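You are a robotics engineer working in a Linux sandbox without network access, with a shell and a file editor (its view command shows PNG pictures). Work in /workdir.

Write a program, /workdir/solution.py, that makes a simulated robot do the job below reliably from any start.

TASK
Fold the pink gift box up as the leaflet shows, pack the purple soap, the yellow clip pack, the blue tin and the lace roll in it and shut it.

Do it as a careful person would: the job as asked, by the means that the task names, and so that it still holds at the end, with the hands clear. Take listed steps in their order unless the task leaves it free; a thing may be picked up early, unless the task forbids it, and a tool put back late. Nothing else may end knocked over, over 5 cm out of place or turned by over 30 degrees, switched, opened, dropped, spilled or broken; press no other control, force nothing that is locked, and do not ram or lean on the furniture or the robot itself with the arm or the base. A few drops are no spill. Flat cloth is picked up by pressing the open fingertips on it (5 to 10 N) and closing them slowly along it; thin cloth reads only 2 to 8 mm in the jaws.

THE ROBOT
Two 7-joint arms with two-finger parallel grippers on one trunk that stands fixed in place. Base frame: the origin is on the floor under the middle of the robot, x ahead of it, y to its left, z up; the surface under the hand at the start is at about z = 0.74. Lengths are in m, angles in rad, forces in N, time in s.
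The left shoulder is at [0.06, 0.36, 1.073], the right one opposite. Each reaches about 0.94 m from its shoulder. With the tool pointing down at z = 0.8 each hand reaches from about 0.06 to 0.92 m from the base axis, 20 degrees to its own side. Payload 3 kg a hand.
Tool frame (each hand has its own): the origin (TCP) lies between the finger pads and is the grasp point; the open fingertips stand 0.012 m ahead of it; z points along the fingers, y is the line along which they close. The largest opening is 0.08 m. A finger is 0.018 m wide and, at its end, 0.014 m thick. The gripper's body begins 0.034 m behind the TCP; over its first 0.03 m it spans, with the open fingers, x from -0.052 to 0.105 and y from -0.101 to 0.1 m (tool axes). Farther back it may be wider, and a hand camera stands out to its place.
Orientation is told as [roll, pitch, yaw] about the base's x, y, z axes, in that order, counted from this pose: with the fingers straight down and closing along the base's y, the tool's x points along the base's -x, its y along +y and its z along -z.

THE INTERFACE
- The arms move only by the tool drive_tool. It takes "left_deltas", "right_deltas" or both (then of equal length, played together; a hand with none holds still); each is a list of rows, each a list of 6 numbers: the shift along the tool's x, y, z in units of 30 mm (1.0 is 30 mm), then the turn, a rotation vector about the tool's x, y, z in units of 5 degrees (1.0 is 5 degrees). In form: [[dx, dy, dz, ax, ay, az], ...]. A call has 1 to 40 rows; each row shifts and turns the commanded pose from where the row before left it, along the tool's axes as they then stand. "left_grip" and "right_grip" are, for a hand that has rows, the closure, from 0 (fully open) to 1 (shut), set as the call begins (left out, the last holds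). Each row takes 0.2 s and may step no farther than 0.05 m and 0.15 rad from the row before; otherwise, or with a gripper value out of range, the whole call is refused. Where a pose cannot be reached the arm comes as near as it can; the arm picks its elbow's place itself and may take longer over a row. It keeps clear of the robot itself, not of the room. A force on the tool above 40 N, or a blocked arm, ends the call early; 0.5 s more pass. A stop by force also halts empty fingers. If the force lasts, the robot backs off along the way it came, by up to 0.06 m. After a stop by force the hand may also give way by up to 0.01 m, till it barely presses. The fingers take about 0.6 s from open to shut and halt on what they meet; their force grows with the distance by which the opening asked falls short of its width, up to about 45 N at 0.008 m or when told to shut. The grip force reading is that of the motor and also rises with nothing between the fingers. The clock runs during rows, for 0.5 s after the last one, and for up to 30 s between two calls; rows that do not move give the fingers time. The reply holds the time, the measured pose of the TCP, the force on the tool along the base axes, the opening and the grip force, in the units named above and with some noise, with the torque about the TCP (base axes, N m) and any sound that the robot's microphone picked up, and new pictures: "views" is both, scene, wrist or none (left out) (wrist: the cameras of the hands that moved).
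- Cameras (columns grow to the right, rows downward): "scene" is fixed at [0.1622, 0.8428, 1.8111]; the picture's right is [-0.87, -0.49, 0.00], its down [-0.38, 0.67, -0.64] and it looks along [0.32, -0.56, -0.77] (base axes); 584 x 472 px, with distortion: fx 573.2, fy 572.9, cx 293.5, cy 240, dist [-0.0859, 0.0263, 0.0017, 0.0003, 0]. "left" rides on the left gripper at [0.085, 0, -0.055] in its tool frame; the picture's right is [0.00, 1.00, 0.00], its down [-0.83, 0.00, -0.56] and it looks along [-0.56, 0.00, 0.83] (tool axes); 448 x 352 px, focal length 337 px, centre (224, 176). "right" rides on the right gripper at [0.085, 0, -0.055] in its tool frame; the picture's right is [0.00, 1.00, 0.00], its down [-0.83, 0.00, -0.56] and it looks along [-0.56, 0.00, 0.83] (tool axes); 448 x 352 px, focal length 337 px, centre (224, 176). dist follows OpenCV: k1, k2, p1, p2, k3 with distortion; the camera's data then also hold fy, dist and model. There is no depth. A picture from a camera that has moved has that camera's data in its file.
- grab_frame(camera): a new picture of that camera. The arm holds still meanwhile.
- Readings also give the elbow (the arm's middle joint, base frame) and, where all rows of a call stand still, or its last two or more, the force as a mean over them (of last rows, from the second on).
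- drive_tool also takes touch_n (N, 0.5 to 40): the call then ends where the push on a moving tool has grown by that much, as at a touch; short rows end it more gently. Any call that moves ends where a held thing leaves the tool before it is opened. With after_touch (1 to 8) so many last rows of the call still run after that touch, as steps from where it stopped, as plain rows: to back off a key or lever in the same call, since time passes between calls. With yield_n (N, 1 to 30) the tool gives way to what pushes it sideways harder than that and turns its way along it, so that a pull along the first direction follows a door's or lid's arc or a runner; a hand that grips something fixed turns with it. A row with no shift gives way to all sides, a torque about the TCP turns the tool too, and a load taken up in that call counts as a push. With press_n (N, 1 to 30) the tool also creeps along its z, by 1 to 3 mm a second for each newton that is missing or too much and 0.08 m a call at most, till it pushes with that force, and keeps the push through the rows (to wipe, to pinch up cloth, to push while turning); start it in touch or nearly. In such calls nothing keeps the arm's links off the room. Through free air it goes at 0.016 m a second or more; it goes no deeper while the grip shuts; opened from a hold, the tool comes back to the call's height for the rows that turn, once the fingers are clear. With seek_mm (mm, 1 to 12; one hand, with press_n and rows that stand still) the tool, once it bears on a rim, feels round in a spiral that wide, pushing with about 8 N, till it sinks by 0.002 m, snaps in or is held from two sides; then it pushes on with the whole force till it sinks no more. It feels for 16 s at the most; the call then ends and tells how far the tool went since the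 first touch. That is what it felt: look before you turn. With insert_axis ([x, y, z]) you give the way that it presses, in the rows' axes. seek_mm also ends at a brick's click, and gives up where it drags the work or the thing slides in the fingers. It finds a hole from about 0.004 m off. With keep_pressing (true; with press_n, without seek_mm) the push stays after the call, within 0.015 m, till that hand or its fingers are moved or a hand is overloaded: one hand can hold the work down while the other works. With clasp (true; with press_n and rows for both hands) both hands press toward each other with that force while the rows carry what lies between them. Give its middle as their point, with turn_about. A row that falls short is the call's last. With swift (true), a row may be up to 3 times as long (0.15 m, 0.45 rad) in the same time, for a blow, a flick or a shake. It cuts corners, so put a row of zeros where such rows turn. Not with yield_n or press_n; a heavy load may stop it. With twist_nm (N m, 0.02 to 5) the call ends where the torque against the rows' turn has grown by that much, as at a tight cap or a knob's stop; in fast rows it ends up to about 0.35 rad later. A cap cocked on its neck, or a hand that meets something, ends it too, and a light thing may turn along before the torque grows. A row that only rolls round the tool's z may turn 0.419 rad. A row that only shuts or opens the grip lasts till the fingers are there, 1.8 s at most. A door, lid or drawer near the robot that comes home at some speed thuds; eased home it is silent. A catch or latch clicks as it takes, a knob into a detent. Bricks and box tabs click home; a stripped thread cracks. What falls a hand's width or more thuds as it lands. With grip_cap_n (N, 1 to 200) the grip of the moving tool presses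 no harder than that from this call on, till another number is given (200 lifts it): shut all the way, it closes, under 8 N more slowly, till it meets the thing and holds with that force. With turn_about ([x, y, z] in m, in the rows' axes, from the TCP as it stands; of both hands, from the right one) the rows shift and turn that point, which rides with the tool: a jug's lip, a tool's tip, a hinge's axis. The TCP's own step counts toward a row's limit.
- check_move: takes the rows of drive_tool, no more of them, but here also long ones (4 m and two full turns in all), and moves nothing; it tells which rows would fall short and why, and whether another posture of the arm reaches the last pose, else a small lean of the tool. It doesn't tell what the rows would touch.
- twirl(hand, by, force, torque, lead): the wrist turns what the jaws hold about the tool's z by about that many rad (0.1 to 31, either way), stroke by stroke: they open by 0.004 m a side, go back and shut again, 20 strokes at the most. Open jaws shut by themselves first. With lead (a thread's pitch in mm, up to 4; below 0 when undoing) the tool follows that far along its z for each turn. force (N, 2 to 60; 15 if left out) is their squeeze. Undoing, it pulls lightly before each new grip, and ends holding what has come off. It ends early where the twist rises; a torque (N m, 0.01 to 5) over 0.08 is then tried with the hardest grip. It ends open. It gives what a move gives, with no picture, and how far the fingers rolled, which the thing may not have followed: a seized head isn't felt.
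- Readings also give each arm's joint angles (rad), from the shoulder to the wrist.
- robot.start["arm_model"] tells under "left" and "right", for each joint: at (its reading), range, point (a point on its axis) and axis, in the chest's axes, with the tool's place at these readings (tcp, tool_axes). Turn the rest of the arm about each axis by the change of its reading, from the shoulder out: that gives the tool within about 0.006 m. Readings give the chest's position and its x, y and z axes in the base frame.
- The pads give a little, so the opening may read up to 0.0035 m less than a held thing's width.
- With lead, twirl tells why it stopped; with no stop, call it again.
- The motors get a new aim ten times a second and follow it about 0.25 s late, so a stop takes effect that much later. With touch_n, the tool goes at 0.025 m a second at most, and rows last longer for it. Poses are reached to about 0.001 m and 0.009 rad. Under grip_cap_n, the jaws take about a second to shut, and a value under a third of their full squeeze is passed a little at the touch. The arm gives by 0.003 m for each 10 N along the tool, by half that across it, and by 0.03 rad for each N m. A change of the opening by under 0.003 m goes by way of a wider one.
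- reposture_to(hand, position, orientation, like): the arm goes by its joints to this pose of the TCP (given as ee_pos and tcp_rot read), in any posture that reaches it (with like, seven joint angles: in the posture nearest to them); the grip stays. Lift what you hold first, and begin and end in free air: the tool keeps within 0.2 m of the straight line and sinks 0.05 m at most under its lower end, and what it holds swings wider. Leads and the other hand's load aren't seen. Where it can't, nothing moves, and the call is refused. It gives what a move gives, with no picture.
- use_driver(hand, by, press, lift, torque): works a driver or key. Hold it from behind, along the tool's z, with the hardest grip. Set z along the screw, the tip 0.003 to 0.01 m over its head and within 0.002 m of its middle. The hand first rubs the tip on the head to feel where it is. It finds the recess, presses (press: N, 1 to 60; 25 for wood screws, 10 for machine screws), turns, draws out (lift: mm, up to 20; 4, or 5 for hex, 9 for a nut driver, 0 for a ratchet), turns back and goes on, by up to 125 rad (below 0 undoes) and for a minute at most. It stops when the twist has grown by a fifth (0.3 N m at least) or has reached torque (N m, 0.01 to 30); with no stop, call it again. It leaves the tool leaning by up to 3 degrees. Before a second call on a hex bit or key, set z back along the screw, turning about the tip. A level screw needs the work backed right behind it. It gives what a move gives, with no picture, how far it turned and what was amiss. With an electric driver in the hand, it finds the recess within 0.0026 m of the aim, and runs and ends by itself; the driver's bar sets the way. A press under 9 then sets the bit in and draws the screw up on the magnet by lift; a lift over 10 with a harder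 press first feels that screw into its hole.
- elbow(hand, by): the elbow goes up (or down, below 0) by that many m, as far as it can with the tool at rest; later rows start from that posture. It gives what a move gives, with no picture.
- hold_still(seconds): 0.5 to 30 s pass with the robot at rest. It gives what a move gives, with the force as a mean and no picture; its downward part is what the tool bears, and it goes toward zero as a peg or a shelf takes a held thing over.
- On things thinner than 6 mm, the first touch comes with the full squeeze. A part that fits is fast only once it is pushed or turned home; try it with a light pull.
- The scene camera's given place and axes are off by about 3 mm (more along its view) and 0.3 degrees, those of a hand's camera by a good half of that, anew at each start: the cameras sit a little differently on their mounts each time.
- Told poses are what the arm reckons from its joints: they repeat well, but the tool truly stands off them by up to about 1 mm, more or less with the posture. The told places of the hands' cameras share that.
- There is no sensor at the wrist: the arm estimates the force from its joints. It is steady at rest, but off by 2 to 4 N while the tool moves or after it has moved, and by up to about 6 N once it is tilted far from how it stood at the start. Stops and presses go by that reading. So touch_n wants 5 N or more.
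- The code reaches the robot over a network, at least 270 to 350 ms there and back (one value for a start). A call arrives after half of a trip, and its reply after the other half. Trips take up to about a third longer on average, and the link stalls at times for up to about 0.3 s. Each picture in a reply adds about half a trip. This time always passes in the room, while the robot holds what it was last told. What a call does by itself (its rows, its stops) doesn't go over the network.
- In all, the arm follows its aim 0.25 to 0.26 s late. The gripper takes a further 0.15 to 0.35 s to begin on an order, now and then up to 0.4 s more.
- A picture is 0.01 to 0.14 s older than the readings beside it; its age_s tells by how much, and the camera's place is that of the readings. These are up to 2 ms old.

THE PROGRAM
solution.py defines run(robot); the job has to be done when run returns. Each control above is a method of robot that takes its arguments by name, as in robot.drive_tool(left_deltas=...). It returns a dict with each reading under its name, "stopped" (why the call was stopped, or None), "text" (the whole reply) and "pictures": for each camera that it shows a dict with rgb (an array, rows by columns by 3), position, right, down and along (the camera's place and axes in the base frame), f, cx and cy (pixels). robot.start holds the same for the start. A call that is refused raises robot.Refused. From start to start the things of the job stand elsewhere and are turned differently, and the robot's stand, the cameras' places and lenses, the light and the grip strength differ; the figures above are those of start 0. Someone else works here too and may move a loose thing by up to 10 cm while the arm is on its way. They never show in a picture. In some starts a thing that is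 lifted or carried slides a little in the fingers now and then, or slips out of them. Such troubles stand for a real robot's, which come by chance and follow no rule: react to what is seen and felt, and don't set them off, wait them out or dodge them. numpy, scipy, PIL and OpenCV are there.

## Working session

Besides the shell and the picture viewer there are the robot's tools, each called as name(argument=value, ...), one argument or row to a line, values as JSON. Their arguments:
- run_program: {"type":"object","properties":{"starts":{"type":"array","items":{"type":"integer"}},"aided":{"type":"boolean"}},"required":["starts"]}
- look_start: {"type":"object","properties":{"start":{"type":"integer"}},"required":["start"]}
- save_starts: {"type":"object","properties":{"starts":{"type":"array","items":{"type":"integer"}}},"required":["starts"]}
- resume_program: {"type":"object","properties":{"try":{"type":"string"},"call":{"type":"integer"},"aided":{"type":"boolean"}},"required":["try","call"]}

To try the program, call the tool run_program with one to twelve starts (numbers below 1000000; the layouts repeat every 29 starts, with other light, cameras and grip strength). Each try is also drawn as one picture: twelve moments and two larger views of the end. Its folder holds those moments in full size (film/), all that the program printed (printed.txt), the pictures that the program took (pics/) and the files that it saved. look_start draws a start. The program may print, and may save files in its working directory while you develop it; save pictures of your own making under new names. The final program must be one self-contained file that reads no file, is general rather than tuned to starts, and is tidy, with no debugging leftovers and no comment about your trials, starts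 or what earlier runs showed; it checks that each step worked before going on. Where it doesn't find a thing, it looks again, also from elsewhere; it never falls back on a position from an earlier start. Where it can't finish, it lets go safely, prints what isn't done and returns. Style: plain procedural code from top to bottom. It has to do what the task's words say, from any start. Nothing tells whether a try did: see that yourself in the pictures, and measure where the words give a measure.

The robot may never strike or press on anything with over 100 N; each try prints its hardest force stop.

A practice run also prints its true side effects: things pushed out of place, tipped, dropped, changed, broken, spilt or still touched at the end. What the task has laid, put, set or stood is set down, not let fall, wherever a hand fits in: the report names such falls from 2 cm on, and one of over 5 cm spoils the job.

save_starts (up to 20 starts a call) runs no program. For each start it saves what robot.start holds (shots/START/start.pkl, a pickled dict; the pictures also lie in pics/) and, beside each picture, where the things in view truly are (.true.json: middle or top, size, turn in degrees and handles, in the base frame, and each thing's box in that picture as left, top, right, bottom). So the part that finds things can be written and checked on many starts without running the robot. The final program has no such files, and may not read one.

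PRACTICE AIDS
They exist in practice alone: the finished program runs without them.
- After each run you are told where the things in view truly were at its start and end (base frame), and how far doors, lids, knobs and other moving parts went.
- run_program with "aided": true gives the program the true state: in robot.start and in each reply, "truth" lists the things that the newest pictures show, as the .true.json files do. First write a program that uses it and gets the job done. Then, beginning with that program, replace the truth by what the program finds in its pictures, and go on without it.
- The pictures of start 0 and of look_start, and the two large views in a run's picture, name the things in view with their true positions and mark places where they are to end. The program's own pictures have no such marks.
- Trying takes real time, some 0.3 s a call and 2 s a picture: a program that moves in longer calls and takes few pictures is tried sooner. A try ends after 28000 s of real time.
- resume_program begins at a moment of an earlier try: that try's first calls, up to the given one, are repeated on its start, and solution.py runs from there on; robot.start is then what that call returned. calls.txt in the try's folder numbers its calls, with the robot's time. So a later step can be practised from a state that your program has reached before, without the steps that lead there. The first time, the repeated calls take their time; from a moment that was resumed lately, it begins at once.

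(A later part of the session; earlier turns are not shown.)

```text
    return cv2.remap(image, spots.astype(np.float32), None, cv2.INTER_LINEAR, borderValue=0)
           ~~~~~~~~~^^^^^^^^^^^^^^^^^^^^^^^^^^^^^^^^^^^^^^^^^^^^^^^^^^^^^^^^^^^^^^^^^^^^^^^^
cv2.error: OpenCV(4.12.0) /io/opencv/modules/imgproc/src/imgwarp.cpp:1821: error: (-215:Assertion failed) ((map1.type() == CV_32FC2 || map1.type() == CV_16SC2) && map2.empty()) || (map1.type() == CV_32FC1 && map2.type() == CV_32FC1) in function 'remap'

start 11: the program crashed; ended at 714 s after 242 calls; force stops 0; side effects: none; picture: runs/080_start11/film.png
truly, at the start (base frame, m): pink gift box middle [0.506, 0.131, 0.741], turned -24.0 degrees; purple soap middle [0.37, -0.289, 0.757], turned 88.0 degrees; pink gift box inside top [0.506, 0.132, 0.743], turned -24.0 degrees; yellow clip pack middle [0.373, -0.205, 0.756], turned 88.0 degrees; blue tin middle [0.464, -0.208, 0.757], turned 88.0 degrees; lace roll middle [0.461, -0.292, 0.757], turned 88.0 degrees; pink gift box right front ear middle [0.574, -0.001, 0.741], turned to -0.0 degrees (shut 90.0, open 0.0); board of goods middle [0.414, -0.248, 0.744], turned 88.0 degrees; pink gift box right side middle [0.612, 0.084, 0.741], turned to 0.0 degrees (shut 90.0, open 0.0); pink gift box front wall middle [0.469, 0.047, 0.741], turned to -0.0 degrees (shut 90.0, open 0.0); pink gift box wall top middle [0.458, 0.022, 0.741], turned to -0.0 degrees (shut 90.0, open 0.0); pink gift box inner wall middle [0.446, -0.003, 0.741], turned to -0.0 degrees (shut 90.0, open 0.0); pink gift box right back ear middle [0.648, 0.167, 0.741], turned to 0.0 degrees (shut 90.0, open 0.0); pink gift box back wall middle [0.543, 0.214, 0.741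], turned to -0.0 degrees (shut 90.0, open 0.0); pink gift box left front ear middle [0.362, 0.093, 0.741], turned to -0.0 degrees (shut 90.0, open 0.0); pink gift box left side middle [0.399, 0.178, 0.741], turned to 0.0 degrees (shut 90.0, open 0.0)
truly, at the end (base frame, m): pink gift box middle [0.476, 0.141, 0.741], turned -49.0 degrees; purple soap middle [0.37, -0.289, 0.757], turned 88.0 degrees; pink gift box inside top [0.477, 0.142, 0.743], turned -49.0 degrees; yellow clip pack middle [0.373, -0.205, 0.756], turned 88.0 degrees; blue tin middle [0.464, -0.208, 0.757], turned 88.0 degrees; lace roll middle [0.461, -0.292, 0.757], turned 88.0 degrees; pink gift box left lid wing middle [0.52, 0.308, 0.827], turned to 52.3 degrees (shut 90.0, open 0.0); pink gift box lid flap middle [0.612, 0.257, 0.867], turned to 102.8 degrees (shut 90.0, open 0.0); pink gift box lid middle [0.59, 0.238, 0.815], turned to 0.6 degrees (shut 90.0, open 0.0); pink gift box right side middle [0.536, 0.071, 0.766], turned to 90.1 degrees (shut 90.0, open 0.0); pink gift box right front ear middle [0.469, 0.052, 0.766], turned to 89.6 degrees (shut 90.0, open 0.0); pink gift box wall top middle [0.428, 0.099, 0.791], turned to 81.4 degrees (shut 90.0, open 0.0); pink gift box right lid wing middle [0.648, 0.159, 0.827], turned to 51.9 degrees (shut 90.0, open 0.0); pink gift box left back ear middle [0.483, 0.231, 0.766], turned to 88.8 degrees (shut 90.0, open 0.0); pink gift box right back ear middle [0.566, 0.134, 0.766], turned to 89.2 degrees (shut 90.0, open 0.0); pink gift box inner wall middle [0.431, 0.102, 0.767], turned to 97.6 degrees (shut 90.0, open 0.0)
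truly, parts that move: pink gift box right front ear turns from 90 (shut) to 0 (open) degrees: -0 at the start, -1.8 to 151.7 on the way, 89.6 at the end; pink gift box right side turns from 90 (shut) to 0 (open) degrees: 0 at the start, 0 to 135.2 on the way, 90.1 at the end; pink gift box front wall turns from 90 (shut) to 0 (open) degrees: -0 at the start, -0.1 to 90.5 on the way, 89.5 at the end; pink gift box wall top turns from 90 (shut) to 0 (open) degrees: -0 at the start, -0 to 98.2 on the way, 81.4 at the end; pink gift box inner wall turns from 90 (shut) to 0 (open) degrees: -0 at the start, -0 to 109.2 on the way, 97.6 at the end; pink gift box right back ear turns from 90 (shut) to 0 (open) degrees: 0 at the start, -1.8 to 151.5 on the way, 89.2 at the end; pink gift box back wall turns from 90 (shut) to 0 (open) degrees: -0 at the start, -0.7 to 0.2 on the way, -0 at the end; pink gift box left front ear turns from 90 (shut) to 0 (open) degrees: -0 at the start, -3.5 to 151.1 on the way, 89.6 at the end
Traceback (most recent call last):
  File "solution.py", line 1742, in run
    job()
    ~~~^^
  File "solution.py", line 1842, in pack_goods
    if 'purple soap' not in _D.done: _pack_goods()
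                                     ~~~~~~~~~~~^^
  File "solution.py", line 1616, in pack_goods
    pack(name)
    ~~~~^^^^^^
  File "solution.py", line 1832, in wrapped
    out = fn(*a, **k); _D.done.append(n)
  File "solution.py", line 1589, in pack
    lying = find(name)
  File "solution.py", line 1817, in find
    l = _find(name); t = _D.T.get(name); sp, ins = in_box(l.place)
  File "solution.py", line 1437, in find
    if name in inspect(where, viewpoint):
               ~~~~~~~^^^^^^^^^^^^^^^^^^
  File "solution.py", line 1419, in inspect
    hand, pose = viewpoints(spot)[viewpoint]
                 ~~~~~~~~~~^^^^^^
  File "solution.py", line 1413, in viewpoints
    options.sort(key=lambda one: hand_trouble(one[0], one[2][None]) + 0.03 * abs(wrap(one[1] + 90 * SIDE_OF[one[0]])))
    ~~~~~~~~~~~~^^^^^^^^^^^^^^^^^^^^^^^^^^^^^^^^^^^^^^^^^^^^^^^^^^^^^^^^^^^^^^^^^^^^^^^^^^^^^^^^^^^^^^^^^^^^^^^^^^^^^^
  File "solution.py", line 1413, in <lambda>
    options.sort(key=lambda one: hand_trouble(one[0], one[2][None]) + 0.03 * abs(wrap(one[1] + 90 * SIDE_OF[one[0]])))
                                 ~~~~~~~~~~~~^^^^^^^^^^^^^^^^^^^^^^
  File "solution.py", line 915, in hand_trouble
    + 2 * excess((40 - room_at(tips)) * (height < 35)))
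                       ~~~~~~~^^^^^^
  File "solution.py", line 882, in room_at
    return sample(state.room, np.clip(cells, 0, np.array(state.room.shape[::-1]) - 1))
  File "solution.py", line 405, in sample
    return cv2.remap(image, spots.astype(np.float32), None, cv2.INTER_LINEAR, borderValue=0)
           ~~~~~~~~~^^^^^^^^^^^^^^^^^^^^^^^^^^^^^^^^^^^^^^^^^^^^^^^^^^^^^^^^^^^^^^^^^^^^^^^^
cv2.error: OpenCV(4.12.0) /io/opencv/modules/imgproc/src/imgwarp.cpp:1821: error: (-215:Assertion failed) ((map1.type() == CV_32FC2 || map1.type() == CV_16SC2) && map2.empty()) || (map1.type() == CV_32FC1 && map2.type() == CV_32FC1) in function 'remap'

start 13: the program crashed; ended at 716 s after 248 calls; force stops 0; side effects: none; picture: runs/080_start13/film.png
truly, at the start (base frame, m): pink gift box middle [0.5, 0.16, 0.741], turned -20.0 degrees; purple soap middle [0.545, -0.148, 0.757], turned 14.0 degrees; pink gift box inside top [0.501, 0.162, 0.743], turned -20.0 degrees; yellow clip pack middle [0.627, -0.128, 0.756], turned 14.0 degrees; blue tin middle [0.649, -0.216, 0.757], turned 14.0 degrees; lace roll middle [0.567, -0.237, 0.757], turned 14.0 degrees; board of goods middle [0.597, -0.18, 0.744], turned 14.0 degrees; pink gift box right side middle [0.61, 0.121, 0.741], turned to 0.0 degrees (shut 90.0, open 0.0); pink gift box back wall middle [0.531, 0.246, 0.741], turned to -0.0 degrees (shut 90.0, open 0.0); pink gift box front wall middle [0.469, 0.074, 0.741], turned to -0.0 degrees (shut 90.0, open 0.0); pink gift box right back ear middle [0.64, 0.207, 0.741], turned to 0.0 degrees (shut 90.0, open 0.0); pink gift box wall top middle [0.46, 0.048, 0.741], turned to -0.0 degrees (shut 90.0, open 0.0); pink gift box right front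 ear middle [0.578, 0.034, 0.741], turned to -0.0 degrees (shut 90.0, open 0.0); pink gift box left side middle [0.391, 0.199, 0.741], turned to -0.0 degrees (shut 90.0, open 0.0); pink gift box inner wall middle [0.451, 0.022, 0.741], turned to -0.0 degrees (shut 90.0, open 0.0); pink gift box left back ear middle [0.421, 0.285, 0.741], turned to 0.0 degrees (shut 90.0, open 0.0)
truly, at the end (base frame, m): pink gift box middle [0.507, 0.1, 0.741], turned -70.0 degrees; purple soap middle [0.545, -0.148, 0.757], turned 14.0 degrees; pink gift box inside top [0.509, 0.101, 0.743], turned -70.0 degrees; yellow clip pack middle [0.627, -0.128, 0.756], turned 14.0 degrees; blue tin middle [0.649, -0.216, 0.757], turned 14.0 degrees; lace roll middle [0.567, -0.237, 0.757], turned 14.0 degrees; pink gift box left lid wing middle [0.611, 0.243, 0.822], turned to 51.7 degrees (shut 90.0, open 0.0); pink gift box lid flap middle [0.68, 0.164, 0.861], turned to 102.8 degrees (shut 90.0, open 0.0); pink gift box right lid wing middle [0.679, 0.058, 0.822], turned to 51.0 degrees (shut 90.0, open 0.0); pink gift box right side middle [0.539, 0.014, 0.766], turned to 90.0 degrees (shut 90.0, open 0.0); pink gift box lid middle [0.652, 0.153, 0.81], turned to 5.5 degrees (shut 90.0, open 0.0); pink gift box left back ear middle [0.545, 0.183, 0.766], turned to 89.7 degrees (shut 90.0, open 0.0); pink gift box right back ear middle [0.589, 0.062, 0.766], turned to 89.3 degrees (shut 90.0, open 0.0); pink gift box left side middle [0.476, 0.187, 0.766], turned to 89.0 degrees (shut 90.0, open 0.0); pink gift box wall top middle [0.448, 0.078, 0.791], turned to 82.5 degrees (shut 90.0, open 0.0); board of goods middle [0.597, -0.18, 0.744], turned 14.0 degrees
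truly, parts that move: pink gift box right side turns from 90 (shut) to 0 (open) degrees: 0 at the start, 0 to 136.4 on the way, 90 at the end; pink gift box back wall turns from 90 (shut) to 0 (open) degrees: -0 at the start, -0.5 to 35.6 on the way, 34.9 at the end; pink gift box front wall turns from 90 (shut) to 0 (open) degrees: -0 at the start, -0 to 90.5 on the way, 89.5 at the end; pink gift box right back ear turns from 90 (shut) to 0 (open) degrees: 0 at the start, -3.9 to 152 on the way, 89.3 at the end; pink gift box wall top turns from 90 (shut) to 0 (open) degrees: -0 at the start, -0 to 98.4 on the way, 82.5 at the end; pink gift box right front ear turns from 90 (shut) to 0 (open) degrees: -0 at the start, -4 to 151.1 on the way, 89.6 at the end; pink gift box left side turns from 90 (shut) to 0 (open) degrees: -0 at the start, -0.1 to 135.5 on the way, 89 at the end; pink gift box inner wall turns from 90 (shut) to 0 (open) degrees: -0 at the start, -0 to 107.8 on the way, 96.6 at the end
Traceback (most recent call last):
  File "solution.py", line 1742, in run
    job()
    ~~~^^
  File "solution.py", line 1842, in pack_goods
    if 'purple soap' not in _D.done: _pack_goods()
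                                     ~~~~~~~~~~~^^
  File "solution.py", line 1616, in pack_goods
    pack(name)
    ~~~~^^^^^^
  File "solution.py", line 1832, in wrapped
    out = fn(*a, **k); _D.done.append(n)
  File "solution.py", line 1589, in pack
    lying = find(name)
  File "solution.py", line 1817, in find
    l = _find(name); t = _D.T.get(name); sp, ins = in_box(l.place)
  File "solution.py", line 1437, in find
    if name in inspect(where, viewpoint):
               ~~~~~~~^^^^^^^^^^^^^^^^^^
  File "solution.py", line 1419, in inspect
    hand, pose = viewpoints(spot)[viewpoint]
                 ~~~~~~~~~~^^^^^^
  File "solution.py", line 1413, in viewpoints
    options.sort(key=lambda one: hand_trouble(one[0], one[2][None]) + 0.03 * abs(wrap(one[1] + 90 * SIDE_OF[one[0]])))
    ~~~~~~~~~~~~^^^^^^^^^^^^^^^^^^^^^^^^^^^^^^^^^^^^^^^^^^^^^^^^^^^^^^^^^^^^^^^^^^^^^^^^^^^^^^^^^^^^^^^^^^^^^^^^^^^^^^
  File "solution.py", line 1413, in <lambda>
    options.sort(key=lambda one: hand_trouble(one[0], one[2][None]) + 0.03 * abs(wrap(one[1] + 90 * SIDE_OF[one[0]])))
                                 ~~~~~~~~~~~~^^^^^^^^^^^^^^^^^^^^^^
  File "solution.py", line 915, in hand_trouble
    + 2 * excess((40 - room_at(tips)) * (height < 35)))
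                       ~~~~~~~^^^^^^
  File "solution.py", line 882, in room_at
    return sample(state.room, np.clip(cells, 0, np.array(state.room.shape[::-1]) - 1))
  File "solution.py", line 405, in sample
    return cv2.remap(image, spots.astype(np.float32), None, cv2.INTER_LINEAR, borderValue=0)
           ~~~~~~~~~^^^^^^^^^^^^^^^^^^^^^^^^^^^^^^^^^^^^^^^^^^^^^^^^^^^^^^^^^^^^^^^^^^^^^^^^
cv2.error: OpenCV(4.12.0) /io/opencv/modules/imgproc/src/imgwarp.cpp:1821: error: (-215:Assertion failed) ((map1.type() == CV_32FC2 || map1.type() == CV_16SC2) && map2.empty()) || (map1.type() == CV_32FC1 && map2.type() == CV_32FC1) in function 'remap'

start 16: the program crashed; ended at 677 s after 232 calls; force stops 0; side effects: none; picture: runs/080_start16/film.png
truly, at the start (base frame, m): pink gift box middle [0.454, 0.184, 0.741], turned 162.0 degrees; purple soap middle [0.608, -0.16, 0.757], turned -87.0 degrees; pink gift box inside top [0.453, 0.182, 0.743], turned 162.0 degrees; yellow clip pack middle [0.613, -0.244, 0.756], turned -87.0 degrees; blue tin middle [0.522, -0.249, 0.757], turned -87.0 degrees; lace roll middle [0.517, -0.165, 0.757], turned -87.0 degrees; board of goods middle [0.568, -0.204, 0.744], turned -87.0 degrees; pink gift box left front ear middle [0.593, 0.236, 0.741], turned to -0.0 degrees (shut 90.0, open 0.0); pink gift box left lid wing middle [0.499, -0.02, 0.741], turned to 0.0 degrees (shut 90.0, open 0.0); pink gift box left side middle [0.565, 0.148, 0.741], turned to 0.0 degrees (shut 90.0, open 0.0); pink gift box lid flap middle [0.374, -0.062, 0.741], turned to 0.0 degrees (shut 90.0, open 0.0); box leaflet middle [0.905, 0.138, 0.873], turned -94.0 degrees; pink gift box front wall middle [0.482, 0.271, 0.741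], turned to -0.0 degrees (shut 90.0, open 0.0); pink gift box wall top middle [0.491, 0.297, 0.741], turned to -0.0 degrees (shut 90.0, open 0.0); pink gift box inner wall middle [0.499, 0.323, 0.741], turned to -0.0 degrees (shut 90.0, open 0.0); pink gift box left back ear middle [0.536, 0.062, 0.741], turned to 0.0 degrees (shut 90.0, open 0.0)
truly, at the end (base frame, m): pink gift box middle [0.471, 0.134, 0.741], turned -50.0 degrees; purple soap middle [0.608, -0.16, 0.757], turned -87.0 degrees; pink gift box inside top [0.472, 0.135, 0.743], turned -50.0 degrees; yellow clip pack middle [0.613, -0.244, 0.756], turned -87.0 degrees; blue tin middle [0.522, -0.249, 0.757], turned -87.0 degrees; lace roll middle [0.517, -0.165, 0.757], turned -87.0 degrees; pink gift box left lid wing middle [0.52, 0.304, 0.823], turned to 51.5 degrees (shut 90.0, open 0.0); pink gift box lid flap middle [0.612, 0.253, 0.861], turned to 102.8 degrees (shut 90.0, open 0.0); pink gift box lid middle [0.588, 0.233, 0.81], turned to 3.6 degrees (shut 90.0, open 0.0); pink gift box right side middle [0.53, 0.064, 0.766], turned to 89.5 degrees (shut 90.0, open 0.0); pink gift box right front ear middle [0.463, 0.046, 0.766], turned to 89.6 degrees (shut 90.0, open 0.0); pink gift box wall top middle [0.422, 0.093, 0.791], turned to 82.3 degrees (shut 90.0, open 0.0); pink gift box right back ear middle [0.561, 0.126, 0.766], turned to 89.0 degrees (shut 90.0, open 0.0); pink gift box right lid wing middle [0.647, 0.154, 0.823], turned to 51.4 degrees (shut 90.0, open 0.0); pink gift box inner wall middle [0.425, 0.096, 0.767], turned to 96.8 degrees (shut 90.0, open 0.0); pink gift box front wall middle [0.42, 0.091, 0.766], turned to 89.5 degrees (shut 90.0, open 0.0)
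truly, parts that move: pink gift box left front ear turns from 90 (shut) to 0 (open) degrees: -0 at the start, -1.1 to 152.1 on the way, 89.6 at the end; pink gift box left lid wing turns from 90 (shut) to 0 (open) degrees: 0 at the start, 0 to 96.5 on the way, 51.5 at the end; pink gift box left side turns from 90 (shut) to 0 (open) degrees: 0 at the start, 0 to 134.8 on the way, 89.9 at the end; pink gift box lid flap turns from 90 (shut) to 0 (open) degrees: 0 at the start, 0 to 172 on the way, 102.8 at the end; pink gift box front wall turns from 90 (shut) to 0 (open) degrees: -0 at the start, -0.1 to 90.5 on the way, 89.5 at the end; pink gift box wall top turns from 90 (shut) to 0 (open) degrees: -0 at the start, -0 to 98.2 on the way, 82.3 at the end; pink gift box inner wall turns from 90 (shut) to 0 (open) degrees: -0 at the start, -0 to 109.1 on the way, 96.8 at the end; pink gift box left back ear turns from 90 (shut) to 0 (open) degrees: 0 at the start, -1.1 to 152.9 on the way, 89.5 at the end
Traceback (most recent call last):
  File "solution.py", line 1742, in run
    job()
    ~~~^^
  File "solution.py", line 1842, in pack_goods
    if 'purple soap' not in _D.done: _pack_goods()
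                                     ~~~~~~~~~~~^^
  File "solution.py", line 1616, in pack_goods
    pack(name)
    ~~~~^^^^^^
  File "solution.py", line 1832, in wrapped
    out = fn(*a, **k); _D.done.append(n)
  File "solution.py", line 1589, in pack
    lying = find(name)
  File "solution.py", line 1817, in find
    l = _find(name); t = _D.T.get(name); sp, ins = in_box(l.place)
  File "solution.py", line 1437, in find
    if name in inspect(where, viewpoint):
               ~~~~~~~^^^^^^^^^^^^^^^^^^
  File "solution.py", line 1419, in inspect
    hand, pose = viewpoints(spot)[viewpoint]
                 ~~~~~~~~~~^^^^^^
  File "solution.py", line 1413, in viewpoints
    options.sort(key=lambda one: hand_trouble(one[0], one[2][None]) + 0.03 * abs(wrap(one[1] + 90 * SIDE_OF[one[0]])))
    ~~~~~~~~~~~~^^^^^^^^^^^^^^^^^^^^^^^^^^^^^^^^^^^^^^^^^^^^^^^^^^^^^^^^^^^^^^^^^^^^^^^^^^^^^^^^^^^^^^^^^^^^^^^^^^^^^^
  File "solution.py", line 1413, in <lambda>
    options.sort(key=lambda one: hand_trouble(one[0], one[2][None]) + 0.03 * abs(wrap(one[1] + 90 * SIDE_OF[one[0]])))
                                 ~~~~~~~~~~~~^^^^^^^^^^^^^^^^^^^^^^
  File "solution.py", line 915, in hand_trouble
    + 2 * excess((40 - room_at(tips)) * (height < 35)))
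                       ~~~~~~~^^^^^^
  File "solution.py", line 882, in room_at
    return sample(state.room, np.clip(cells, 0, np.array(state.room.shape[::-1]) - 1))
  File "solution.py", line 405, in sample
    return cv2.remap(image, spots.astype(np.float32), None, cv2.INTER_LINEAR, borderValue=0)
           ~~~~~~~~~^^^^^^^^^^^^^^^^^^^^^^^^^^^^^^^^^^^^^^^^^^^^^^^^^^^^^^^^^^^^^^^^^^^^^^^^
cv2.error: OpenCV(4.12.0) /io/opencv/modules/imgproc/src/imgwarp.cpp:1821: error: (-215:Assertion failed) ((map1.type() == CV_32FC2 || map1.type() == CV_16SC2) && map2.empty()) || (map1.type() == CV_32FC1 && map2.type() == CV_32FC1) in function 'remap'

start 18: the program crashed; ended at 889 s after 321 calls; force stops 0; side effects: none; picture: runs/080_start18/film.png
truly, at the start (base frame, m): pink gift box middle [0.616, 0.093, 0.741], turned 82.0 degrees; purple soap middle [0.601, -0.241, 0.757], turned 167.0 degrees; pink gift box inside top [0.615, 0.094, 0.743], turned 82.0 degrees; yellow clip pack middle [0.519, -0.222, 0.756], turned 167.0 degrees; blue tin middle [0.54, -0.133, 0.757], turned 167.0 degrees; lace roll middle [0.622, -0.153, 0.757], turned 167.0 degrees; pink gift box back wall middle [0.526, 0.106, 0.741], turned to -0.0 degrees (shut 90.0, open 0.0); pink gift box lid middle [0.441, 0.118, 0.741], turned to -0.0 degrees (shut 90.0, open 0.0); pink gift box right back ear middle [0.543, 0.221, 0.741], turned to 0.0 degrees (shut 90.0, open 0.0); pink gift box left back ear middle [0.51, -0.009, 0.741], turned to 0.0 degrees (shut 90.0, open 0.0); pink gift box right lid wing middle [0.453, 0.223, 0.741], turned to 0.0 degrees (shut 90.0, open 0.0); pink gift box right side middle [0.633, 0.208, 0.741], turned to 0.0 degrees (shut 90.0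, open 0.0); pink gift box left lid wing middle [0.423, 0.015, 0.741], turned to 0.0 degrees (shut 90.0, open 0.0); pink gift box left side middle [0.6, -0.022, 0.741], turned to 0.0 degrees (shut 90.0, open 0.0); pink gift box lid flap middle [0.36, 0.13, 0.741], turned to 0.0 degrees (shut 90.0, open 0.0); pink gift box front wall middle [0.707, 0.08, 0.741], turned to -0.0 degrees (shut 90.0, open 0.0)
truly, at the end (base frame, m): pink gift box middle [0.479, 0.14, 0.741], turned -49.0 degrees; pink gift box inside top [0.48, 0.142, 0.743], turned -49.0 degrees; pink gift box left lid wing middle [0.52, 0.307, 0.829], turned to 51.3 degrees (shut 90.0, open 0.0); pink gift box lid flap middle [0.612, 0.256, 0.869], turned to 102.9 degrees (shut 90.0, open 0.0); pink gift box lid middle [0.591, 0.238, 0.816], turned to 0.7 degrees (shut 90.0, open 0.0); pink gift box right side middle [0.539, 0.071, 0.766], turned to 89.5 degrees (shut 90.0, open 0.0); pink gift box right front ear middle [0.472, 0.052, 0.766], turned to 89.6 degrees (shut 90.0, open 0.0); pink gift box wall top middle [0.431, 0.099, 0.791], turned to 80.0 degrees (shut 90.0, open 0.0); pink gift box right lid wing middle [0.65, 0.158, 0.828], turned to 50.0 degrees (shut 90.0, open 0.0); pink gift box right back ear middle [0.569, 0.134, 0.766], turned to 89.2 degrees (shut 90.0, open 0.0); pink gift box left back ear middle [0.485, 0.23, 0.766], turned to 89.3 degrees (shut 90.0, open 0.0); pink gift box inner wall middle [0.434, 0.101, 0.768], turned to 99.0 degrees (shut 90.0, open 0.0); pink gift box front wall middle [0.428, 0.097, 0.766], turned to 89.5 degrees (shut 90.0, open 0.0); pink gift box back wall middle [0.543, 0.196, 0.758], turned to 42.1 degrees (shut 90.0, open 0.0); pink gift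 box left side middle [0.419, 0.21, 0.766], turned to 89.8 degrees (shut 90.0, open 0.0); board of goods middle [0.57, -0.19, 0.744], turned 167.0 degrees
truly, parts that move: pink gift box back wall turns from 90 (shut) to 0 (open) degrees: -0 at the start, -0.6 to 42.1 on the way, 42.1 at the end; pink gift box lid turns from 90 (shut) to 0 (open) degrees: -0 at the start, -0.1 to 5.8 on the way, 0.7 at the end; pink gift box right back ear turns from 90 (shut) to 0 (open) degrees: 0 at the start, -3.1 to 150.8 on the way, 89.2 at the end; pink gift box left back ear turns from 90 (shut) to 0 (open) degrees: 0 at the start, -0.8 to 152.1 on the way, 89.3 at the end; pink gift box right lid wing turns from 90 (shut) to 0 (open) degrees: 0 at the start, 0 to 94.2 on the way, 50 at the end; pink gift box right side turns from 90 (shut) to 0 (open) degrees: 0 at the start, 0 to 136 on the way, 89.5 at the end; pink gift box left lid wing turns from 90 (shut) to 0 (open) degrees: 0 at the start, 0 to 96 on the way, 51.3 at the end; pink gift box left side turns from 90 (shut) to 0 (open) degrees: 0 at the start, 0 to 134.6 on the way, 89.8 at the end
Traceback (most recent call last):
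  File "solution.py", line 1742, in run
    job()
    ~~~^^
  File "solution.py", line 1842, in pack_goods
    if 'purple soap' not in _D.done: _pack_goods()
                                     ~~~~~~~~~~~^^
  File "solution.py", line 1616, in pack_goods
    pack(name)
    ~~~~^^^^^^
  File "solution.py", line 1832, in wrapped
    out = fn(*a, **k); _D.done.append(n)
  File "solution.py", line 1589, in pack
    lying = find(name)
  File "solution.py", line 1817, in find
    l = _find(name); t = _D.T.get(name); sp, ins = in_box(l.place)
  File "solution.py", line 1437, in find
    if name in inspect(where, viewpoint):
               ~~~~~~~^^^^^^^^^^^^^^^^^^
  File "solution.py", line 1419, in inspect
    hand, pose = viewpoints(spot)[viewpoint]
                 ~~~~~~~~~~^^^^^^
  File "solution.py", line 1413, in viewpoints
    options.sort(key=lambda one: hand_trouble(one[0], one[2][None]) + 0.03 * abs(wrap(one[1] + 90 * SIDE_OF[one[0]])))
    ~~~~~~~~~~~~^^^^^^^^^^^^^^^^^^^^^^^^^^^^^^^^^^^^^^^^^^^^^^^^^^^^^^^^^^^^^^^^^^^^^^^^^^^^^^^^^^^^^^^^^^^^^^^^^^^^^^
  File "solution.py", line 1413, in <lambda>
    options.sort(key=lambda one: hand_trouble(one[0], one[2][None]) + 0.03 * abs(wrap(one[1] + 90 * SIDE_OF[one[0]])))
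                                 ~~~~~~~~~~~~^^^^^^^^^^^^^^^^^^^^^^
  File "solution.py", line 915, in hand_trouble
    + 2 * excess((40 - room_at(tips)) * (height < 35)))
                       ~~~~~~~^^^^^^
  File "solution.py", line 882, in room_at
    return sample(state.room, np.clip(cells, 0, np.array(state.room.shape[::-1]) - 1))
  File "solution.py", line 405, in sample
    return cv2.remap(image, spots.astype(np.float32), None, cv2.INTER_LINEAR, borderValue=0)
           ~~~~~~~~~^^^^^^^^^^^^^^^^^^^^^^^^^^^^^^^^^^^^^^^^^^^^^^^^^^^^^^^^^^^^^^^^^^^^^^^^
cv2.error: OpenCV(4.12.0) /io/opencv/modules/imgproc/src/imgwarp.cpp:1821: error: (-215:Assertion failed) ((map1.type() == CV_32FC2 || map1.type() == CV_16SC2) && map2.empty()) || (map1.type() == CV_32FC1 && map2.type() == CV_32FC1) in function 'remap'

start 19: the program crashed; ended at 692 s after 242 calls; force stops 0; side effects: none; picture: runs/080_start19/film.png
truly, at the start (base frame, m): pink gift box middle [0.415, 0.099, 0.741], turned -78.0 degrees; purple soap middle [0.461, -0.327, 0.757], turned 138.0 degrees; pink gift box inside top [0.416, 0.099, 0.743], turned -78.0 degrees; yellow clip pack middle [0.398, -0.27, 0.756], turned 138.0 degrees; blue tin middle [0.46, -0.203, 0.757], turned 138.0 degrees; lace roll middle [0.522, -0.259, 0.757], turned 138.0 degrees; pink gift box back wall middle [0.504, 0.118, 0.741], turned to -0.0 degrees (shut 90.0, open 0.0); pink gift box lid middle [0.588, 0.135, 0.741], turned to -0.0 degrees (shut 90.0, open 0.0); pink gift box right lid wing middle [0.612, 0.033, 0.741], turned to 0.0 degrees (shut 90.0, open 0.0); pink gift box right back ear middle [0.527, 0.004, 0.741], turned to 0.0 degrees (shut 90.0, open 0.0); pink gift box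 lid flap middle [0.668, 0.152, 0.741], turned to 0.0 degrees (shut 90.0, open 0.0); pink gift box left lid wing middle [0.569, 0.239, 0.741], turned to 0.0 degrees (shut 90.0, open 0.0); pink gift box left back ear middle [0.48, 0.231, 0.741], turned to 0.0 degrees (shut 90.0, open 0.0); pink gift box right side middle [0.438, -0.015, 0.741], turned to 0.0 degrees (shut 90.0, open 0.0); pink gift box left side middle [0.391, 0.213, 0.741], turned to 0.0 degrees (shut 90.0, open 0.0); pink gift box front wall middle [0.325, 0.08, 0.741], turned to -0.0 degrees (shut 90.0, open 0.0)
truly, at the end (base frame, m): pink gift box middle [0.467, 0.133, 0.741], turned -50.0 degrees; pink gift box inside top [0.468, 0.134, 0.743], turned -50.0 degrees; yellow clip pack middle [0.398, -0.27, 0.756], turned 138.0 degrees; pink gift box left lid wing middle [0.517, 0.303, 0.822], turned to 51.3 degrees (shut 90.0, open 0.0); pink gift box lid flap middle [0.61, 0.253, 0.859], turned to 102.8 degrees (shut 90.0, open 0.0); pink gift box lid middle [0.586, 0.232, 0.809], turned to 1.7 degrees (shut 90.0, open 0.0); pink gift box right side middle [0.526, 0.062, 0.766], turned to 89.6 degrees (shut 90.0, open 0.0); pink gift box right front ear middle [0.458, 0.044, 0.766], turned to 89.6 degrees (shut 90.0, open 0.0); pink gift box wall top middle [0.418, 0.092, 0.791], turned to 82.0 degrees (shut 90.0, open 0.0); pink gift box right back ear middle [0.557, 0.124, 0.766], turned to 88.3 degrees (shut 90.0, open 0.0); pink gift box right lid wing middle [0.644, 0.152, 0.822], turned to 51.4 degrees (shut 90.0, open 0.0); pink gift box inner wall middle [0.421, 0.094, 0.767], turned to 97.0 degrees (shut 90.0, open 0.0); pink gift box front wall middle [0.416, 0.09, 0.766], turned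 to 89.5 degrees (shut 90.0, open 0.0); pink gift box left back ear middle [0.475, 0.223, 0.766], turned to 89.2 degrees (shut 90.0, open 0.0); pink gift box back wall middle [0.533, 0.188, 0.756], turned to 36.5 degrees (shut 90.0, open 0.0); pink gift box left side middle [0.408, 0.203, 0.766], turned to 89.6 degrees (shut 90.0, open 0.0)
truly, parts that move: pink gift box back wall turns from 90 (shut) to 0 (open) degrees: -0 at the start, -0.6 to 36.5 on the way, 36.5 at the end; pink gift box lid turns from 90 (shut) to 0 (open) degrees: -0 at the start, -0 to 12.3 on the way, 1.7 at the end; pink gift box right lid wing turns from 90 (shut) to 0 (open) degrees: 0 at the start, 0 to 96.8 on the way, 51.4 at the end; pink gift box right back ear turns from 90 (shut) to 0 (open) degrees: 0 at the start, -2.3 to 149.1 on the way, 88.3 at the end; pink gift box lid flap turns from 90 (shut) to 0 (open) degrees: 0 at the start, 0 to 172 on the way, 102.8 at the end; pink gift box left lid wing turns from 90 (shut) to 0 (open) degrees: 0 at the start, 0 to 95.4 on the way, 51.3 at the end; pink gift box left back ear turns from 90 (shut) to 0 (open) degrees: 0 at the start, -4.1 to 151.4 on the way, 89.2 at the end; pink gift box right side turns from 90 (shut) to 0 (open) degrees: 0 at the start, 0 to 135.5 on the way, 89.6 at the end
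Traceback (most recent call last):
  File "solution.py", line 1742, in run
    job()
    ~~~^^
  File "solution.py", line 1842, in pack_goods
    if 'purple soap' not in _D.done: _pack_goods()
                                     ~~~~~~~~~~~^^
  File "solution.py", line 1616, in pack_goods
    pack(name)
    ~~~~^^^^^^
  File "solution.py", line 1832, in wrapped
    out = fn(*a, **k); _D.done.append(n)
  File "solution.py", line 1589, in pack
    lying = find(name)
  File "solution.py", line 1817, in find
    l = _find(name); t = _D.T.get(name); sp, ins = in_box(l.place)
  File "solution.py", line 1437, in find
    if name in inspect(where, viewpoint):
               ~~~~~~~^^^^^^^^^^^^^^^^^^
  File "solution.py", line 1419, in inspect
    hand, pose = viewpoints(spot)[viewpoint]
                 ~~~~~~~~~~^^^^^^
  File "solution.py", line 1413, in viewpoints
    options.sort(key=lambda one: hand_trouble(one[0], one[2][None]) + 0.03 * abs(wrap(one[1] + 90 * SIDE_OF[one[0]])))
    ~~~~~~~~~~~~^^^^^^^^^^^^^^^^^^^^^^^^^^^^^^^^^^^^^^^^^^^^^^^^^^^^^^^^^^^^^^^^^^^^^^^^^^^^^^^^^^^^^^^^^^^^^^^^^^^^^^
  File "solution.py", line 1413, in <lambda>
    options.sort(key=lambda one: hand_trouble(one[0], one[2][None]) + 0.03 * abs(wrap(one[1] + 90 * SIDE_OF[one[0]])))
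                                 ~~~~~~~~~~~~^^^^^^^^^^^^^^^^^^^^^^
  File "solution.py", line 915, in hand_trouble
    + 2 * excess((40 - room_at(tips)) * (height < 35)))
                       ~~~~~~~^^^^^^
  File "solution.py", line 882, in room_at
    return sample(state.room, np.clip(cells, 0, np.array(state.room.shape[::-1]) - 1))
  File "solution.py", line 405, in sample
    return cv2.remap(image, spots.astype(np.float32), None, cv2.INTER_LINEAR, borderValue=0)
           ~~~~~~~~~^^^^^^^^^^^^^^^^^^^^^^^^^^^^^^^^^^^^^^^^^^^^^^^^^^^^^^^^^^^^^^^^^^^^^^^^
cv2.error: OpenCV(4.12.0) /io/opencv/modules/imgproc/src/imgwarp.cpp:1821: error: (-215:Assertion failed) ((map1.type() == CV_32FC2 || map1.type() == CV_16SC2) && map2.empty()) || (map1.type() == CV_32FC1 && map2.type() == CV_32FC1) in function 'remap'

start 21: the program crashed; ended at 674 s after 239 calls; force stops 0; side effects: none; picture: runs/080_start21/film.png
truly, at the start (base frame, m): pink gift box middle [0.608, 0.079, 0.741], turned 28.0 degrees; purple soap middle [0.477, -0.31, 0.757], turned 102.0 degrees; pink gift box inside top [0.607, 0.08, 0.743], turned 28.0 degrees; yellow clip pack middle [0.46, -0.228, 0.756], turned 102.0 degrees; blue tin middle [0.549, -0.21, 0.757], turned 102.0 degrees; lace roll middle [0.566, -0.292, 0.757], turned 102.0 degrees; pink gift box left back ear middle [0.463, 0.105, 0.741], turned to 0.0 degrees (shut 90.0, open 0.0); board of goods middle [0.51, -0.261, 0.744], turned 102.0 degrees; pink gift box back wall middle [0.566, 0.16, 0.741], turned to -0.0 degrees (shut 90.0, open 0.0); pink gift box left lid wing middle [0.431, 0.189, 0.741], turned to 0.0 degrees (shut 90.0, open 0.0); pink gift box lid middle [0.526, 0.236, 0.741],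 turned to -0.0 degrees (shut 90.0, open 0.0); pink gift box left side middle [0.505, 0.025, 0.741], turned to 0.0 degrees (shut 90.0, open 0.0); pink gift box lid flap middle [0.488, 0.308, 0.741], turned to 0.0 degrees (shut 90.0, open 0.0); pink gift box right back ear middle [0.668, 0.213, 0.741], turned to 0.0 degrees (shut 90.0, open 0.0); pink gift box right lid wing middle [0.617, 0.287, 0.741], turned to 0.0 degrees (shut 90.0, open 0.0); pink gift box left front ear middle [0.548, -0.057, 0.741], turned to -0.0 degrees (shut 90.0, open 0.0)
truly, at the end (base frame, m): pink gift box middle [0.569, 0.058, 0.741], turned -59.0 degrees; pink gift box inside top [0.57, 0.059, 0.743], turned -59.0 degrees; pink gift box left lid wing middle [0.644, 0.218, 0.823], turned to 51.6 degrees (shut 90.0, open 0.0); pink gift box lid flap middle [0.727, 0.153, 0.862], turned to 102.8 degrees (shut 90.0, open 0.0); pink gift box right side middle [0.616, -0.021, 0.766], turned to 89.6 degrees (shut 90.0, open 0.0); pink gift box lid middle [0.7, 0.137, 0.81], turned to 5.0 degrees (shut 90.0, open 0.0); pink gift box right front ear middle [0.547, -0.028, 0.766], turned to 89.6 degrees (shut 90.0, open 0.0); pink gift box right lid wing middle [0.745, 0.049, 0.823], turned to 50.4 degrees (shut 90.0, open 0.0); pink gift box wall top middle [0.514, 0.025, 0.791], turned to 82.7 degrees (shut 90.0, open 0.0); pink gift box left back ear middle [0.591, 0.146, 0.766], turned to 88.3 degrees (shut 90.0, open 0.0); pink gift box right back ear middle [0.657, 0.036, 0.766], turned to 88.3 degrees (shut 90.0, open 0.0); pink gift box inner wall middle [0.518, 0.027, 0.767], turned to 96.4 degrees (shut 90.0, open 0.0); pink gift box front wall middle [0.512, 0.024, 0.766], turned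 to 89.5 degrees (shut 90.0, open 0.0); pink gift box left side middle [0.522, 0.137, 0.766], turned to 89.0 degrees (shut 90.0, open 0.0); pink gift box back wall middle [0.643, 0.103, 0.756], turned to 35.4 degrees (shut 90.0, open 0.0); board of goods middle [0.51, -0.261, 0.744], turned 102.0 degrees
truly, parts that move: pink gift box left back ear turns from 90 (shut) to 0 (open) degrees: 0 at the start, -0.1 to 153.1 on the way, 88.3 at the end; pink gift box back wall turns from 90 (shut) to 0 (open) degrees: -0 at the start, -0.7 to 35.4 on the way, 35.4 at the end; pink gift box left lid wing turns from 90 (shut) to 0 (open) degrees: 0 at the start, 0 to 96.7 on the way, 51.6 at the end; pink gift box lid turns from 90 (shut) to 0 (open) degrees: -0 at the start, -0.1 to 16.6 on the way, 5 at the end; pink gift box left side turns from 90 (shut) to 0 (open) degrees: 0 at the start, 0 to 134 on the way, 89 at the end; pink gift box lid flap turns from 90 (shut) to 0 (open) degrees: 0 at the start, 0 to 172 on the way, 102.8 at the end; pink gift box right back ear turns from 90 (shut) to 0 (open) degrees: 0 at the start, -2.6 to 149.3 on the way, 88.3 at the end; pink gift box right lid wing turns from 90 (shut) to 0 (open) degrees: 0 at the start, 0 to 95.1 on the way, 50.4 at the end
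Traceback (most recent call last):
  File "solution.py", line 1742, in run
    job()
    ~~~^^
  File "solution.py", line 1842, in pack_goods
    if 'purple soap' not in _D.done: _pack_goods()
                                     ~~~~~~~~~~~^^
  File "solution.py", line 1616, in pack_goods
    pack(name)
    ~~~~^^^^^^
  File "solution.py", line 1832, in wrapped
    out = fn(*a, **k); _D.done.append(n)
  File "solution.py", line 1589, in pack
    lying = find(name)
  File "solution.py", line 1817, in find
    l = _find(name); t = _D.T.get(name); sp, ins = in_box(l.place)
  File "solution.py", line 1437, in find
    if name in inspect(where, viewpoint):
               ~~~~~~~^^^^^^^^^^^^^^^^^^
  File "solution.py", line 1419, in inspect
    hand, pose = viewpoints(spot)[viewpoint]
                 ~~~~~~~~~~^^^^^^
  File "solution.py", line 1413, in viewpoints
    options.sort(key=lambda one: hand_trouble(one[0], one[2][None]) + 0.03 * abs(wrap(one[1] + 90 * SIDE_OF[one[0]])))
    ~~~~~~~~~~~~^^^^^^^^^^^^^^^^^^^^^^^^^^^^^^^^^^^^^^^^^^^^^^^^^^^^^^^^^^^^^^^^^^^^^^^^^^^^^^^^^^^^^^^^^^^^^^^^^^^^^^
  File "solution.py", line 1413, in <lambda>
    options.sort(key=lambda one: hand_trouble(one[0], one[2][None]) + 0.03 * abs(wrap(one[1] + 90 * SIDE_OF[one[0]])))
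                                 ~~~~~~~~~~~~^^^^^^^^^^^^^^^^^^^^^^
  File "solution.py", line 915, in hand_trouble
    + 2 * excess((40 - room_at(tips)) * (height < 35)))
                       ~~~~~~~^^^^^^
  File "solution.py", line 882, in room_at
    return sample(state.room, np.clip(cells, 0, np.array(state.room.shape[::-1]) - 1))
  File "solution.py", line 405, in sample
    return cv2.remap(image, spots.astype(np.float32), None, cv2.INTER_LINEAR, borderValue=0)
           ~~~~~~~~~^^^^^^^^^^^^^^^^^^^^^^^^^^^^^^^^^^^^^^^^^^^^^^^^^^^^^^^^^^^^^^^^^^^^^^^^
cv2.error: OpenCV(4.12.0) /io/opencv/modules/imgproc/src/imgwarp.cpp:1821: error: (-215:Assertion failed) ((map1.type() == CV_32FC2 || map1.type() == CV_16SC2) && map2.empty()) || (map1.type() == CV_32FC1 && map2.type() == CV_32FC1) in function 'remap'

start 24: the program crashed; ended at 687 s after 246 calls; force stops 1, the hardest at 40 N; side effects: none; picture: runs/080_start24/film.png
truly, at the start (base frame, m): pink gift box middle [0.532, 0.219, 0.741], turned 179.0 degrees; purple soap middle [0.727, -0.292, 0.757], turned 165.0 degrees; pink gift box inside top [0.532, 0.217, 0.743], turned 179.0 degrees; yellow clip pack middle [0.646, -0.271, 0.756], turned 165.0 degrees; blue tin middle [0.669, -0.183, 0.757], turned 165.0 degrees; lace roll middle [0.75, -0.204, 0.757], turned 165.0 degrees; pink gift box back wall middle [0.53, 0.128, 0.741], turned to -0.0 degrees (shut 90.0, open 0.0); pink gift box right side middle [0.416, 0.222, 0.741], turned to 0.0 degrees (shut 90.0, open 0.0); pink gift box right back ear middle [0.414, 0.131, 0.741], turned to 0.0 degrees (shut 90.0, open 0.0); pink gift box front wall middle [0.534, 0.31, 0.741], turned to -0.0 degrees (shut 90.0, open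 0.0); pink gift box right front ear middle [0.418, 0.314, 0.741], turned to -0.0 degrees (shut 90.0, open 0.0); pink gift box wall top middle [0.534, 0.338, 0.741], turned to -0.0 degrees (shut 90.0, open 0.0); pink gift box left side middle [0.648, 0.217, 0.741], turned to 0.0 degrees (shut 90.0, open 0.0); pink gift box lid middle [0.528, 0.042, 0.741], turned to -0.0 degrees (shut 90.0, open 0.0); pink gift box left back ear middle [0.646, 0.126, 0.741], turned to 0.0 degrees (shut 90.0, open 0.0); pink gift box right lid wing middle [0.423, 0.041, 0.741], turned to 0.0 degrees (shut 90.0, open 0.0)
truly, at the end (base frame, m): pink gift box middle [0.474, 0.14, 0.741], turned -50.0 degrees; pink gift box inside top [0.475, 0.142, 0.743], turned -50.0 degrees; pink gift box left lid wing middle [0.518, 0.307, 0.828], turned to 51.9 degrees (shut 90.0, open 0.0); pink gift box lid flap middle [0.61, 0.255, 0.868], turned to 102.9 degrees (shut 90.0, open 0.0); pink gift box lid middle [0.587, 0.237, 0.815], turned to 0.5 degrees (shut 90.0, open 0.0); pink gift box right side middle [0.533, 0.071, 0.766], turned to 90.2 degrees (shut 90.0, open 0.0); pink gift box right front ear middle [0.465, 0.052, 0.766], turned to 89.6 degrees (shut 90.0, open 0.0); pink gift box wall top middle [0.425, 0.099, 0.791], turned to 82.7 degrees (shut 90.0, open 0.0); pink gift box right lid wing middle [0.645, 0.157, 0.828], turned to 51.1 degrees (shut 90.0, open 0.0); pink gift box left back ear middle [0.481, 0.231, 0.767], turned to 88.9 degrees (shut 90.0, open 0.0); pink gift box right back ear middle [0.564, 0.133, 0.766], turned to 89.0 degrees (shut 90.0, open 0.0); pink gift box inner wall middle [0.428, 0.102, 0.767], turned to 96.3 degrees (shut 90.0, open 0.0); pink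 gift box front wall middle [0.423, 0.097, 0.766], turned to 89.5 degrees (shut 90.0, open 0.0); pink gift box back wall middle [0.539, 0.195, 0.758], turned to 41.6 degrees (shut 90.0, open 0.0); pink gift box left side middle [0.414, 0.211, 0.766], turned to 88.8 degrees (shut 90.0, open 0.0)
truly, parts that move: pink gift box back wall turns from 90 (shut) to 0 (open) degrees: -0 at the start, -0.7 to 85.3 on the way, 41.6 at the end; pink gift box right side turns from 90 (shut) to 0 (open) degrees: 0 at the start, 0 to 135.7 on the way, 90.2 at the end; pink gift box right back ear turns from 90 (shut) to 0 (open) degrees: 0 at the start, -2.6 to 150.3 on the way, 89 at the end; pink gift box front wall turns from 90 (shut) to 0 (open) degrees: -0 at the start, -0.1 to 90.6 on the way, 89.5 at the end; pink gift box right front ear turns from 90 (shut) to 0 (open) degrees: -0 at the start, -2.6 to 152.5 on the way, 89.6 at the end; pink gift box wall top turns from 90 (shut) to 0 (open) degrees: -0 at the start, -0 to 97.8 on the way, 82.7 at the end; pink gift box left side turns from 90 (shut) to 0 (open) degrees: 0 at the start, 0 to 134.7 on the way, 88.8 at the end; pink gift box lid turns from 90 (shut) to 0 (open) degrees: -0 at the start, -0.1 to 4.9 on the way, 0.5 at the end
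p: stopped in row 5 (right hand): the force on the tool passed its limit at 40 N (the readings are from after the stop) (hand on the other arm); the commanded pose is now the measured one
Traceback (most recent call last):
  File "solution.py", line 1742, in run
    job()
    ~~~^^
  File "solution.py", line 1842, in pack_goods
    if 'purple soap' not in _D.done: _pack_goods()
                                     ~~~~~~~~~~~^^
  File "solution.py", line 1616, in pack_goods
    pack(name)
    ~~~~^^^^^^
  File "solution.py", line 1832, in wrapped
    out = fn(*a, **k); _D.done.append(n)
  File "solution.py", line 1589, in pack
    lying = find(name)
  File "solution.py", line 1817, in find
    l = _find(name); t = _D.T.get(name); sp, ins = in_box(l.place)
  File "solution.py", line 1437, in find
    if name in inspect(where, viewpoint):
               ~~~~~~~^^^^^^^^^^^^^^^^^^
  File "solution.py", line 1419, in inspect
    hand, pose = viewpoints(spot)[viewpoint]
                 ~~~~~~~~~~^^^^^^
  File "solution.py", line 1413, in viewpoints
    options.sort(key=lambda one: hand_trouble(one[0], one[2][None]) + 0.03 * abs(wrap(one[1] + 90 * SIDE_OF[one[0]])))
    ~~~~~~~~~~~~^^^^^^^^^^^^^^^^^^^^^^^^^^^^^^^^^^^^^^^^^^^^^^^^^^^^^^^^^^^^^^^^^^^^^^^^^^^^^^^^^^^^^^^^^^^^^^^^^^^^^^
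  File "solution.py", line 1413, in <lambda>
    options.sort(key=lambda one: hand_trouble(one[0], one[2][None]) + 0.03 * abs(wrap(one[1] + 90 * SIDE_OF[one[0]])))
                                 ~~~~~~~~~~~~^^^^^^^^^^^^^^^^^^^^^^
  File "solution.py", line 915, in hand_trouble
    + 2 * excess((40 - room_at(tips)) * (height < 35)))
                       ~~~~~~~^^^^^^
  File "solution.py", line 882, in room_at
    return sample(state.room, np.clip(cells, 0, np.array(state.room.shape[::-1]) - 1))
  File "solution.py", line 405, in sample
    return cv2.remap(image, spots.astype(np.float32), None, cv2.INTER_LINEAR, borderValue=0)
           ~~~~~~~~~^^^^^^^^^^^^^^^^^^^^^^^^^^^^^^^^^^^^^^^^^^^^^^^^^^^^^^^^^^^^^^^^^^^^^^^^
cv2.error: OpenCV(4.12.0) /io/opencv/modules/imgproc/src/imgwarp.cpp:1821: error: (-215:Assertion failed) ((map1.type() == CV_32FC2 || map1.type() == CV_16SC2) && map2.empty()) || (map1.type() == CV_32FC1 && map2.type() == CV_32FC1) in function 'remap'

start 25: the program crashed; ended at 752 s after 265 calls; force stops 0; side effects: none; picture: runs/080_start25/film.png
truly, at the start (base frame, m): pink gift box middle [0.451, 0.18, 0.741], turned -32.0 degrees; purple soap middle [0.503, -0.074, 0.757], turned -46.0 degrees; pink gift box inside top [0.452, 0.182, 0.743], turned -32.0 degrees; yellow clip pack middle [0.561, -0.135, 0.756], turned -46.0 degrees; blue tin middle [0.495, -0.197, 0.757], turned -46.0 degrees; lace roll middle [0.437, -0.137, 0.757], turned -46.0 degrees; pink gift box back wall middle [0.499, 0.258, 0.741], turned to -0.0 degrees (shut 90.0, open 0.0); pink gift box right side middle [0.55, 0.119, 0.741], turned to 0.0 degrees (shut 90.0, open 0.0); pink gift box right back ear middle [0.598, 0.197, 0.741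], turned to 0.0 degrees (shut 90.0, open 0.0); pink gift box left side middle [0.352, 0.241, 0.741], turned to -0.0 degrees (shut 90.0, open 0.0); pink gift box left back ear middle [0.4, 0.318, 0.741], turned to 0.0 degrees (shut 90.0, open 0.0); pink gift box lid middle [0.544, 0.331, 0.741], turned to -0.0 degrees (shut 90.0, open 0.0); board of goods middle [0.501, -0.134, 0.744], turned -46.0 degrees; pink gift box front wall middle [0.403, 0.102, 0.741], turned to -0.0 degrees (shut 90.0, open 0.0); pink gift box wall top middle [0.389, 0.079, 0.741], turned to -0.0 degrees (shut 90.0, open 0.0); pink gift box right lid wing middle [0.635, 0.279, 0.741], turned to 0.0 degrees (shut 90.0, open 0.0)
truly, at the end (base frame, m): pink gift box middle [0.515, 0.181, 0.741], turned -70.0 degrees; purple soap middle [0.503, -0.074, 0.757], turned -46.0 degrees; pink gift box inside top [0.517, 0.181, 0.743], turned -70.0 degrees; yellow clip pack middle [0.561, -0.135, 0.756], turned -46.0 degrees; blue tin middle [0.495, -0.197, 0.757], turned -46.0 degrees; lace roll middle [0.437, -0.137, 0.757], turned -46.0 degrees; pink gift box left lid wing middle [0.619, 0.323, 0.823], turned to 51.4 degrees (shut 90.0, open 0.0); pink gift box lid flap middle [0.687, 0.243, 0.862], turned to 102.8 degrees (shut 90.0, open 0.0); pink gift box right lid wing middle [0.686, 0.138, 0.823], turned to 51.4 degrees (shut 90.0, open 0.0); pink gift box right side middle [0.546, 0.094, 0.766], turned to 89.2 degrees (shut 90.0, open 0.0); pink gift box lid middle [0.659, 0.233, 0.81], turned to 6.5 degrees (shut 90.0, open 0.0); pink gift box right back ear middle [0.597, 0.142, 0.766], turned to 88.6 degrees (shut 90.0, open 0.0); pink gift box left back ear middle [0.553, 0.263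, 0.766], turned to 89.2 degrees (shut 90.0, open 0.0); pink gift box left side middle [0.484, 0.267, 0.766], turned to 90.0 degrees (shut 90.0, open 0.0); pink gift box wall top middle [0.455, 0.159, 0.791], turned to 82.1 degrees (shut 90.0, open 0.0); pink gift box inner wall middle [0.459, 0.16, 0.767], turned to 97.0 degrees (shut 90.0, open 0.0)
truly, parts that move: pink gift box back wall turns from 90 (shut) to 0 (open) degrees: -0 at the start, -0.7 to 35.2 on the way, 34.6 at the end; pink gift box right side turns from 90 (shut) to 0 (open) degrees: 0 at the start, 0 to 134.9 on the way, 89.2 at the end; pink gift box right back ear turns from 90 (shut) to 0 (open) degrees: 0 at the start, -1.3 to 150 on the way, 88.6 at the end; pink gift box left side turns from 90 (shut) to 0 (open) degrees: -0 at the start, -0 to 135.6 on the way, 90 at the end; pink gift box left back ear turns from 90 (shut) to 0 (open) degrees: 0 at the start, -2.3 to 151.5 on the way, 89.2 at the end; pink gift box lid turns from 90 (shut) to 0 (open) degrees: -0 at the start, -0.1 to 18.4 on the way, 6.5 at the end; pink gift box front wall turns from 90 (shut) to 0 (open) degrees: -0 at the start, -0 to 90.5 on the way, 89.5 at the end; pink gift box wall top turns from 90 (shut) to 0 (open) degrees: -0 at the start, -0 to 98.1 on the way, 82.1 at the end
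on the way to a look: an arm fell short
Traceback (most recent call last):
  File "solution.py", line 1742, in run
    job()
    ~~~^^
  File "solution.py", line 1842, in pack_goods
    if 'purple soap' not in _D.done: _pack_goods()
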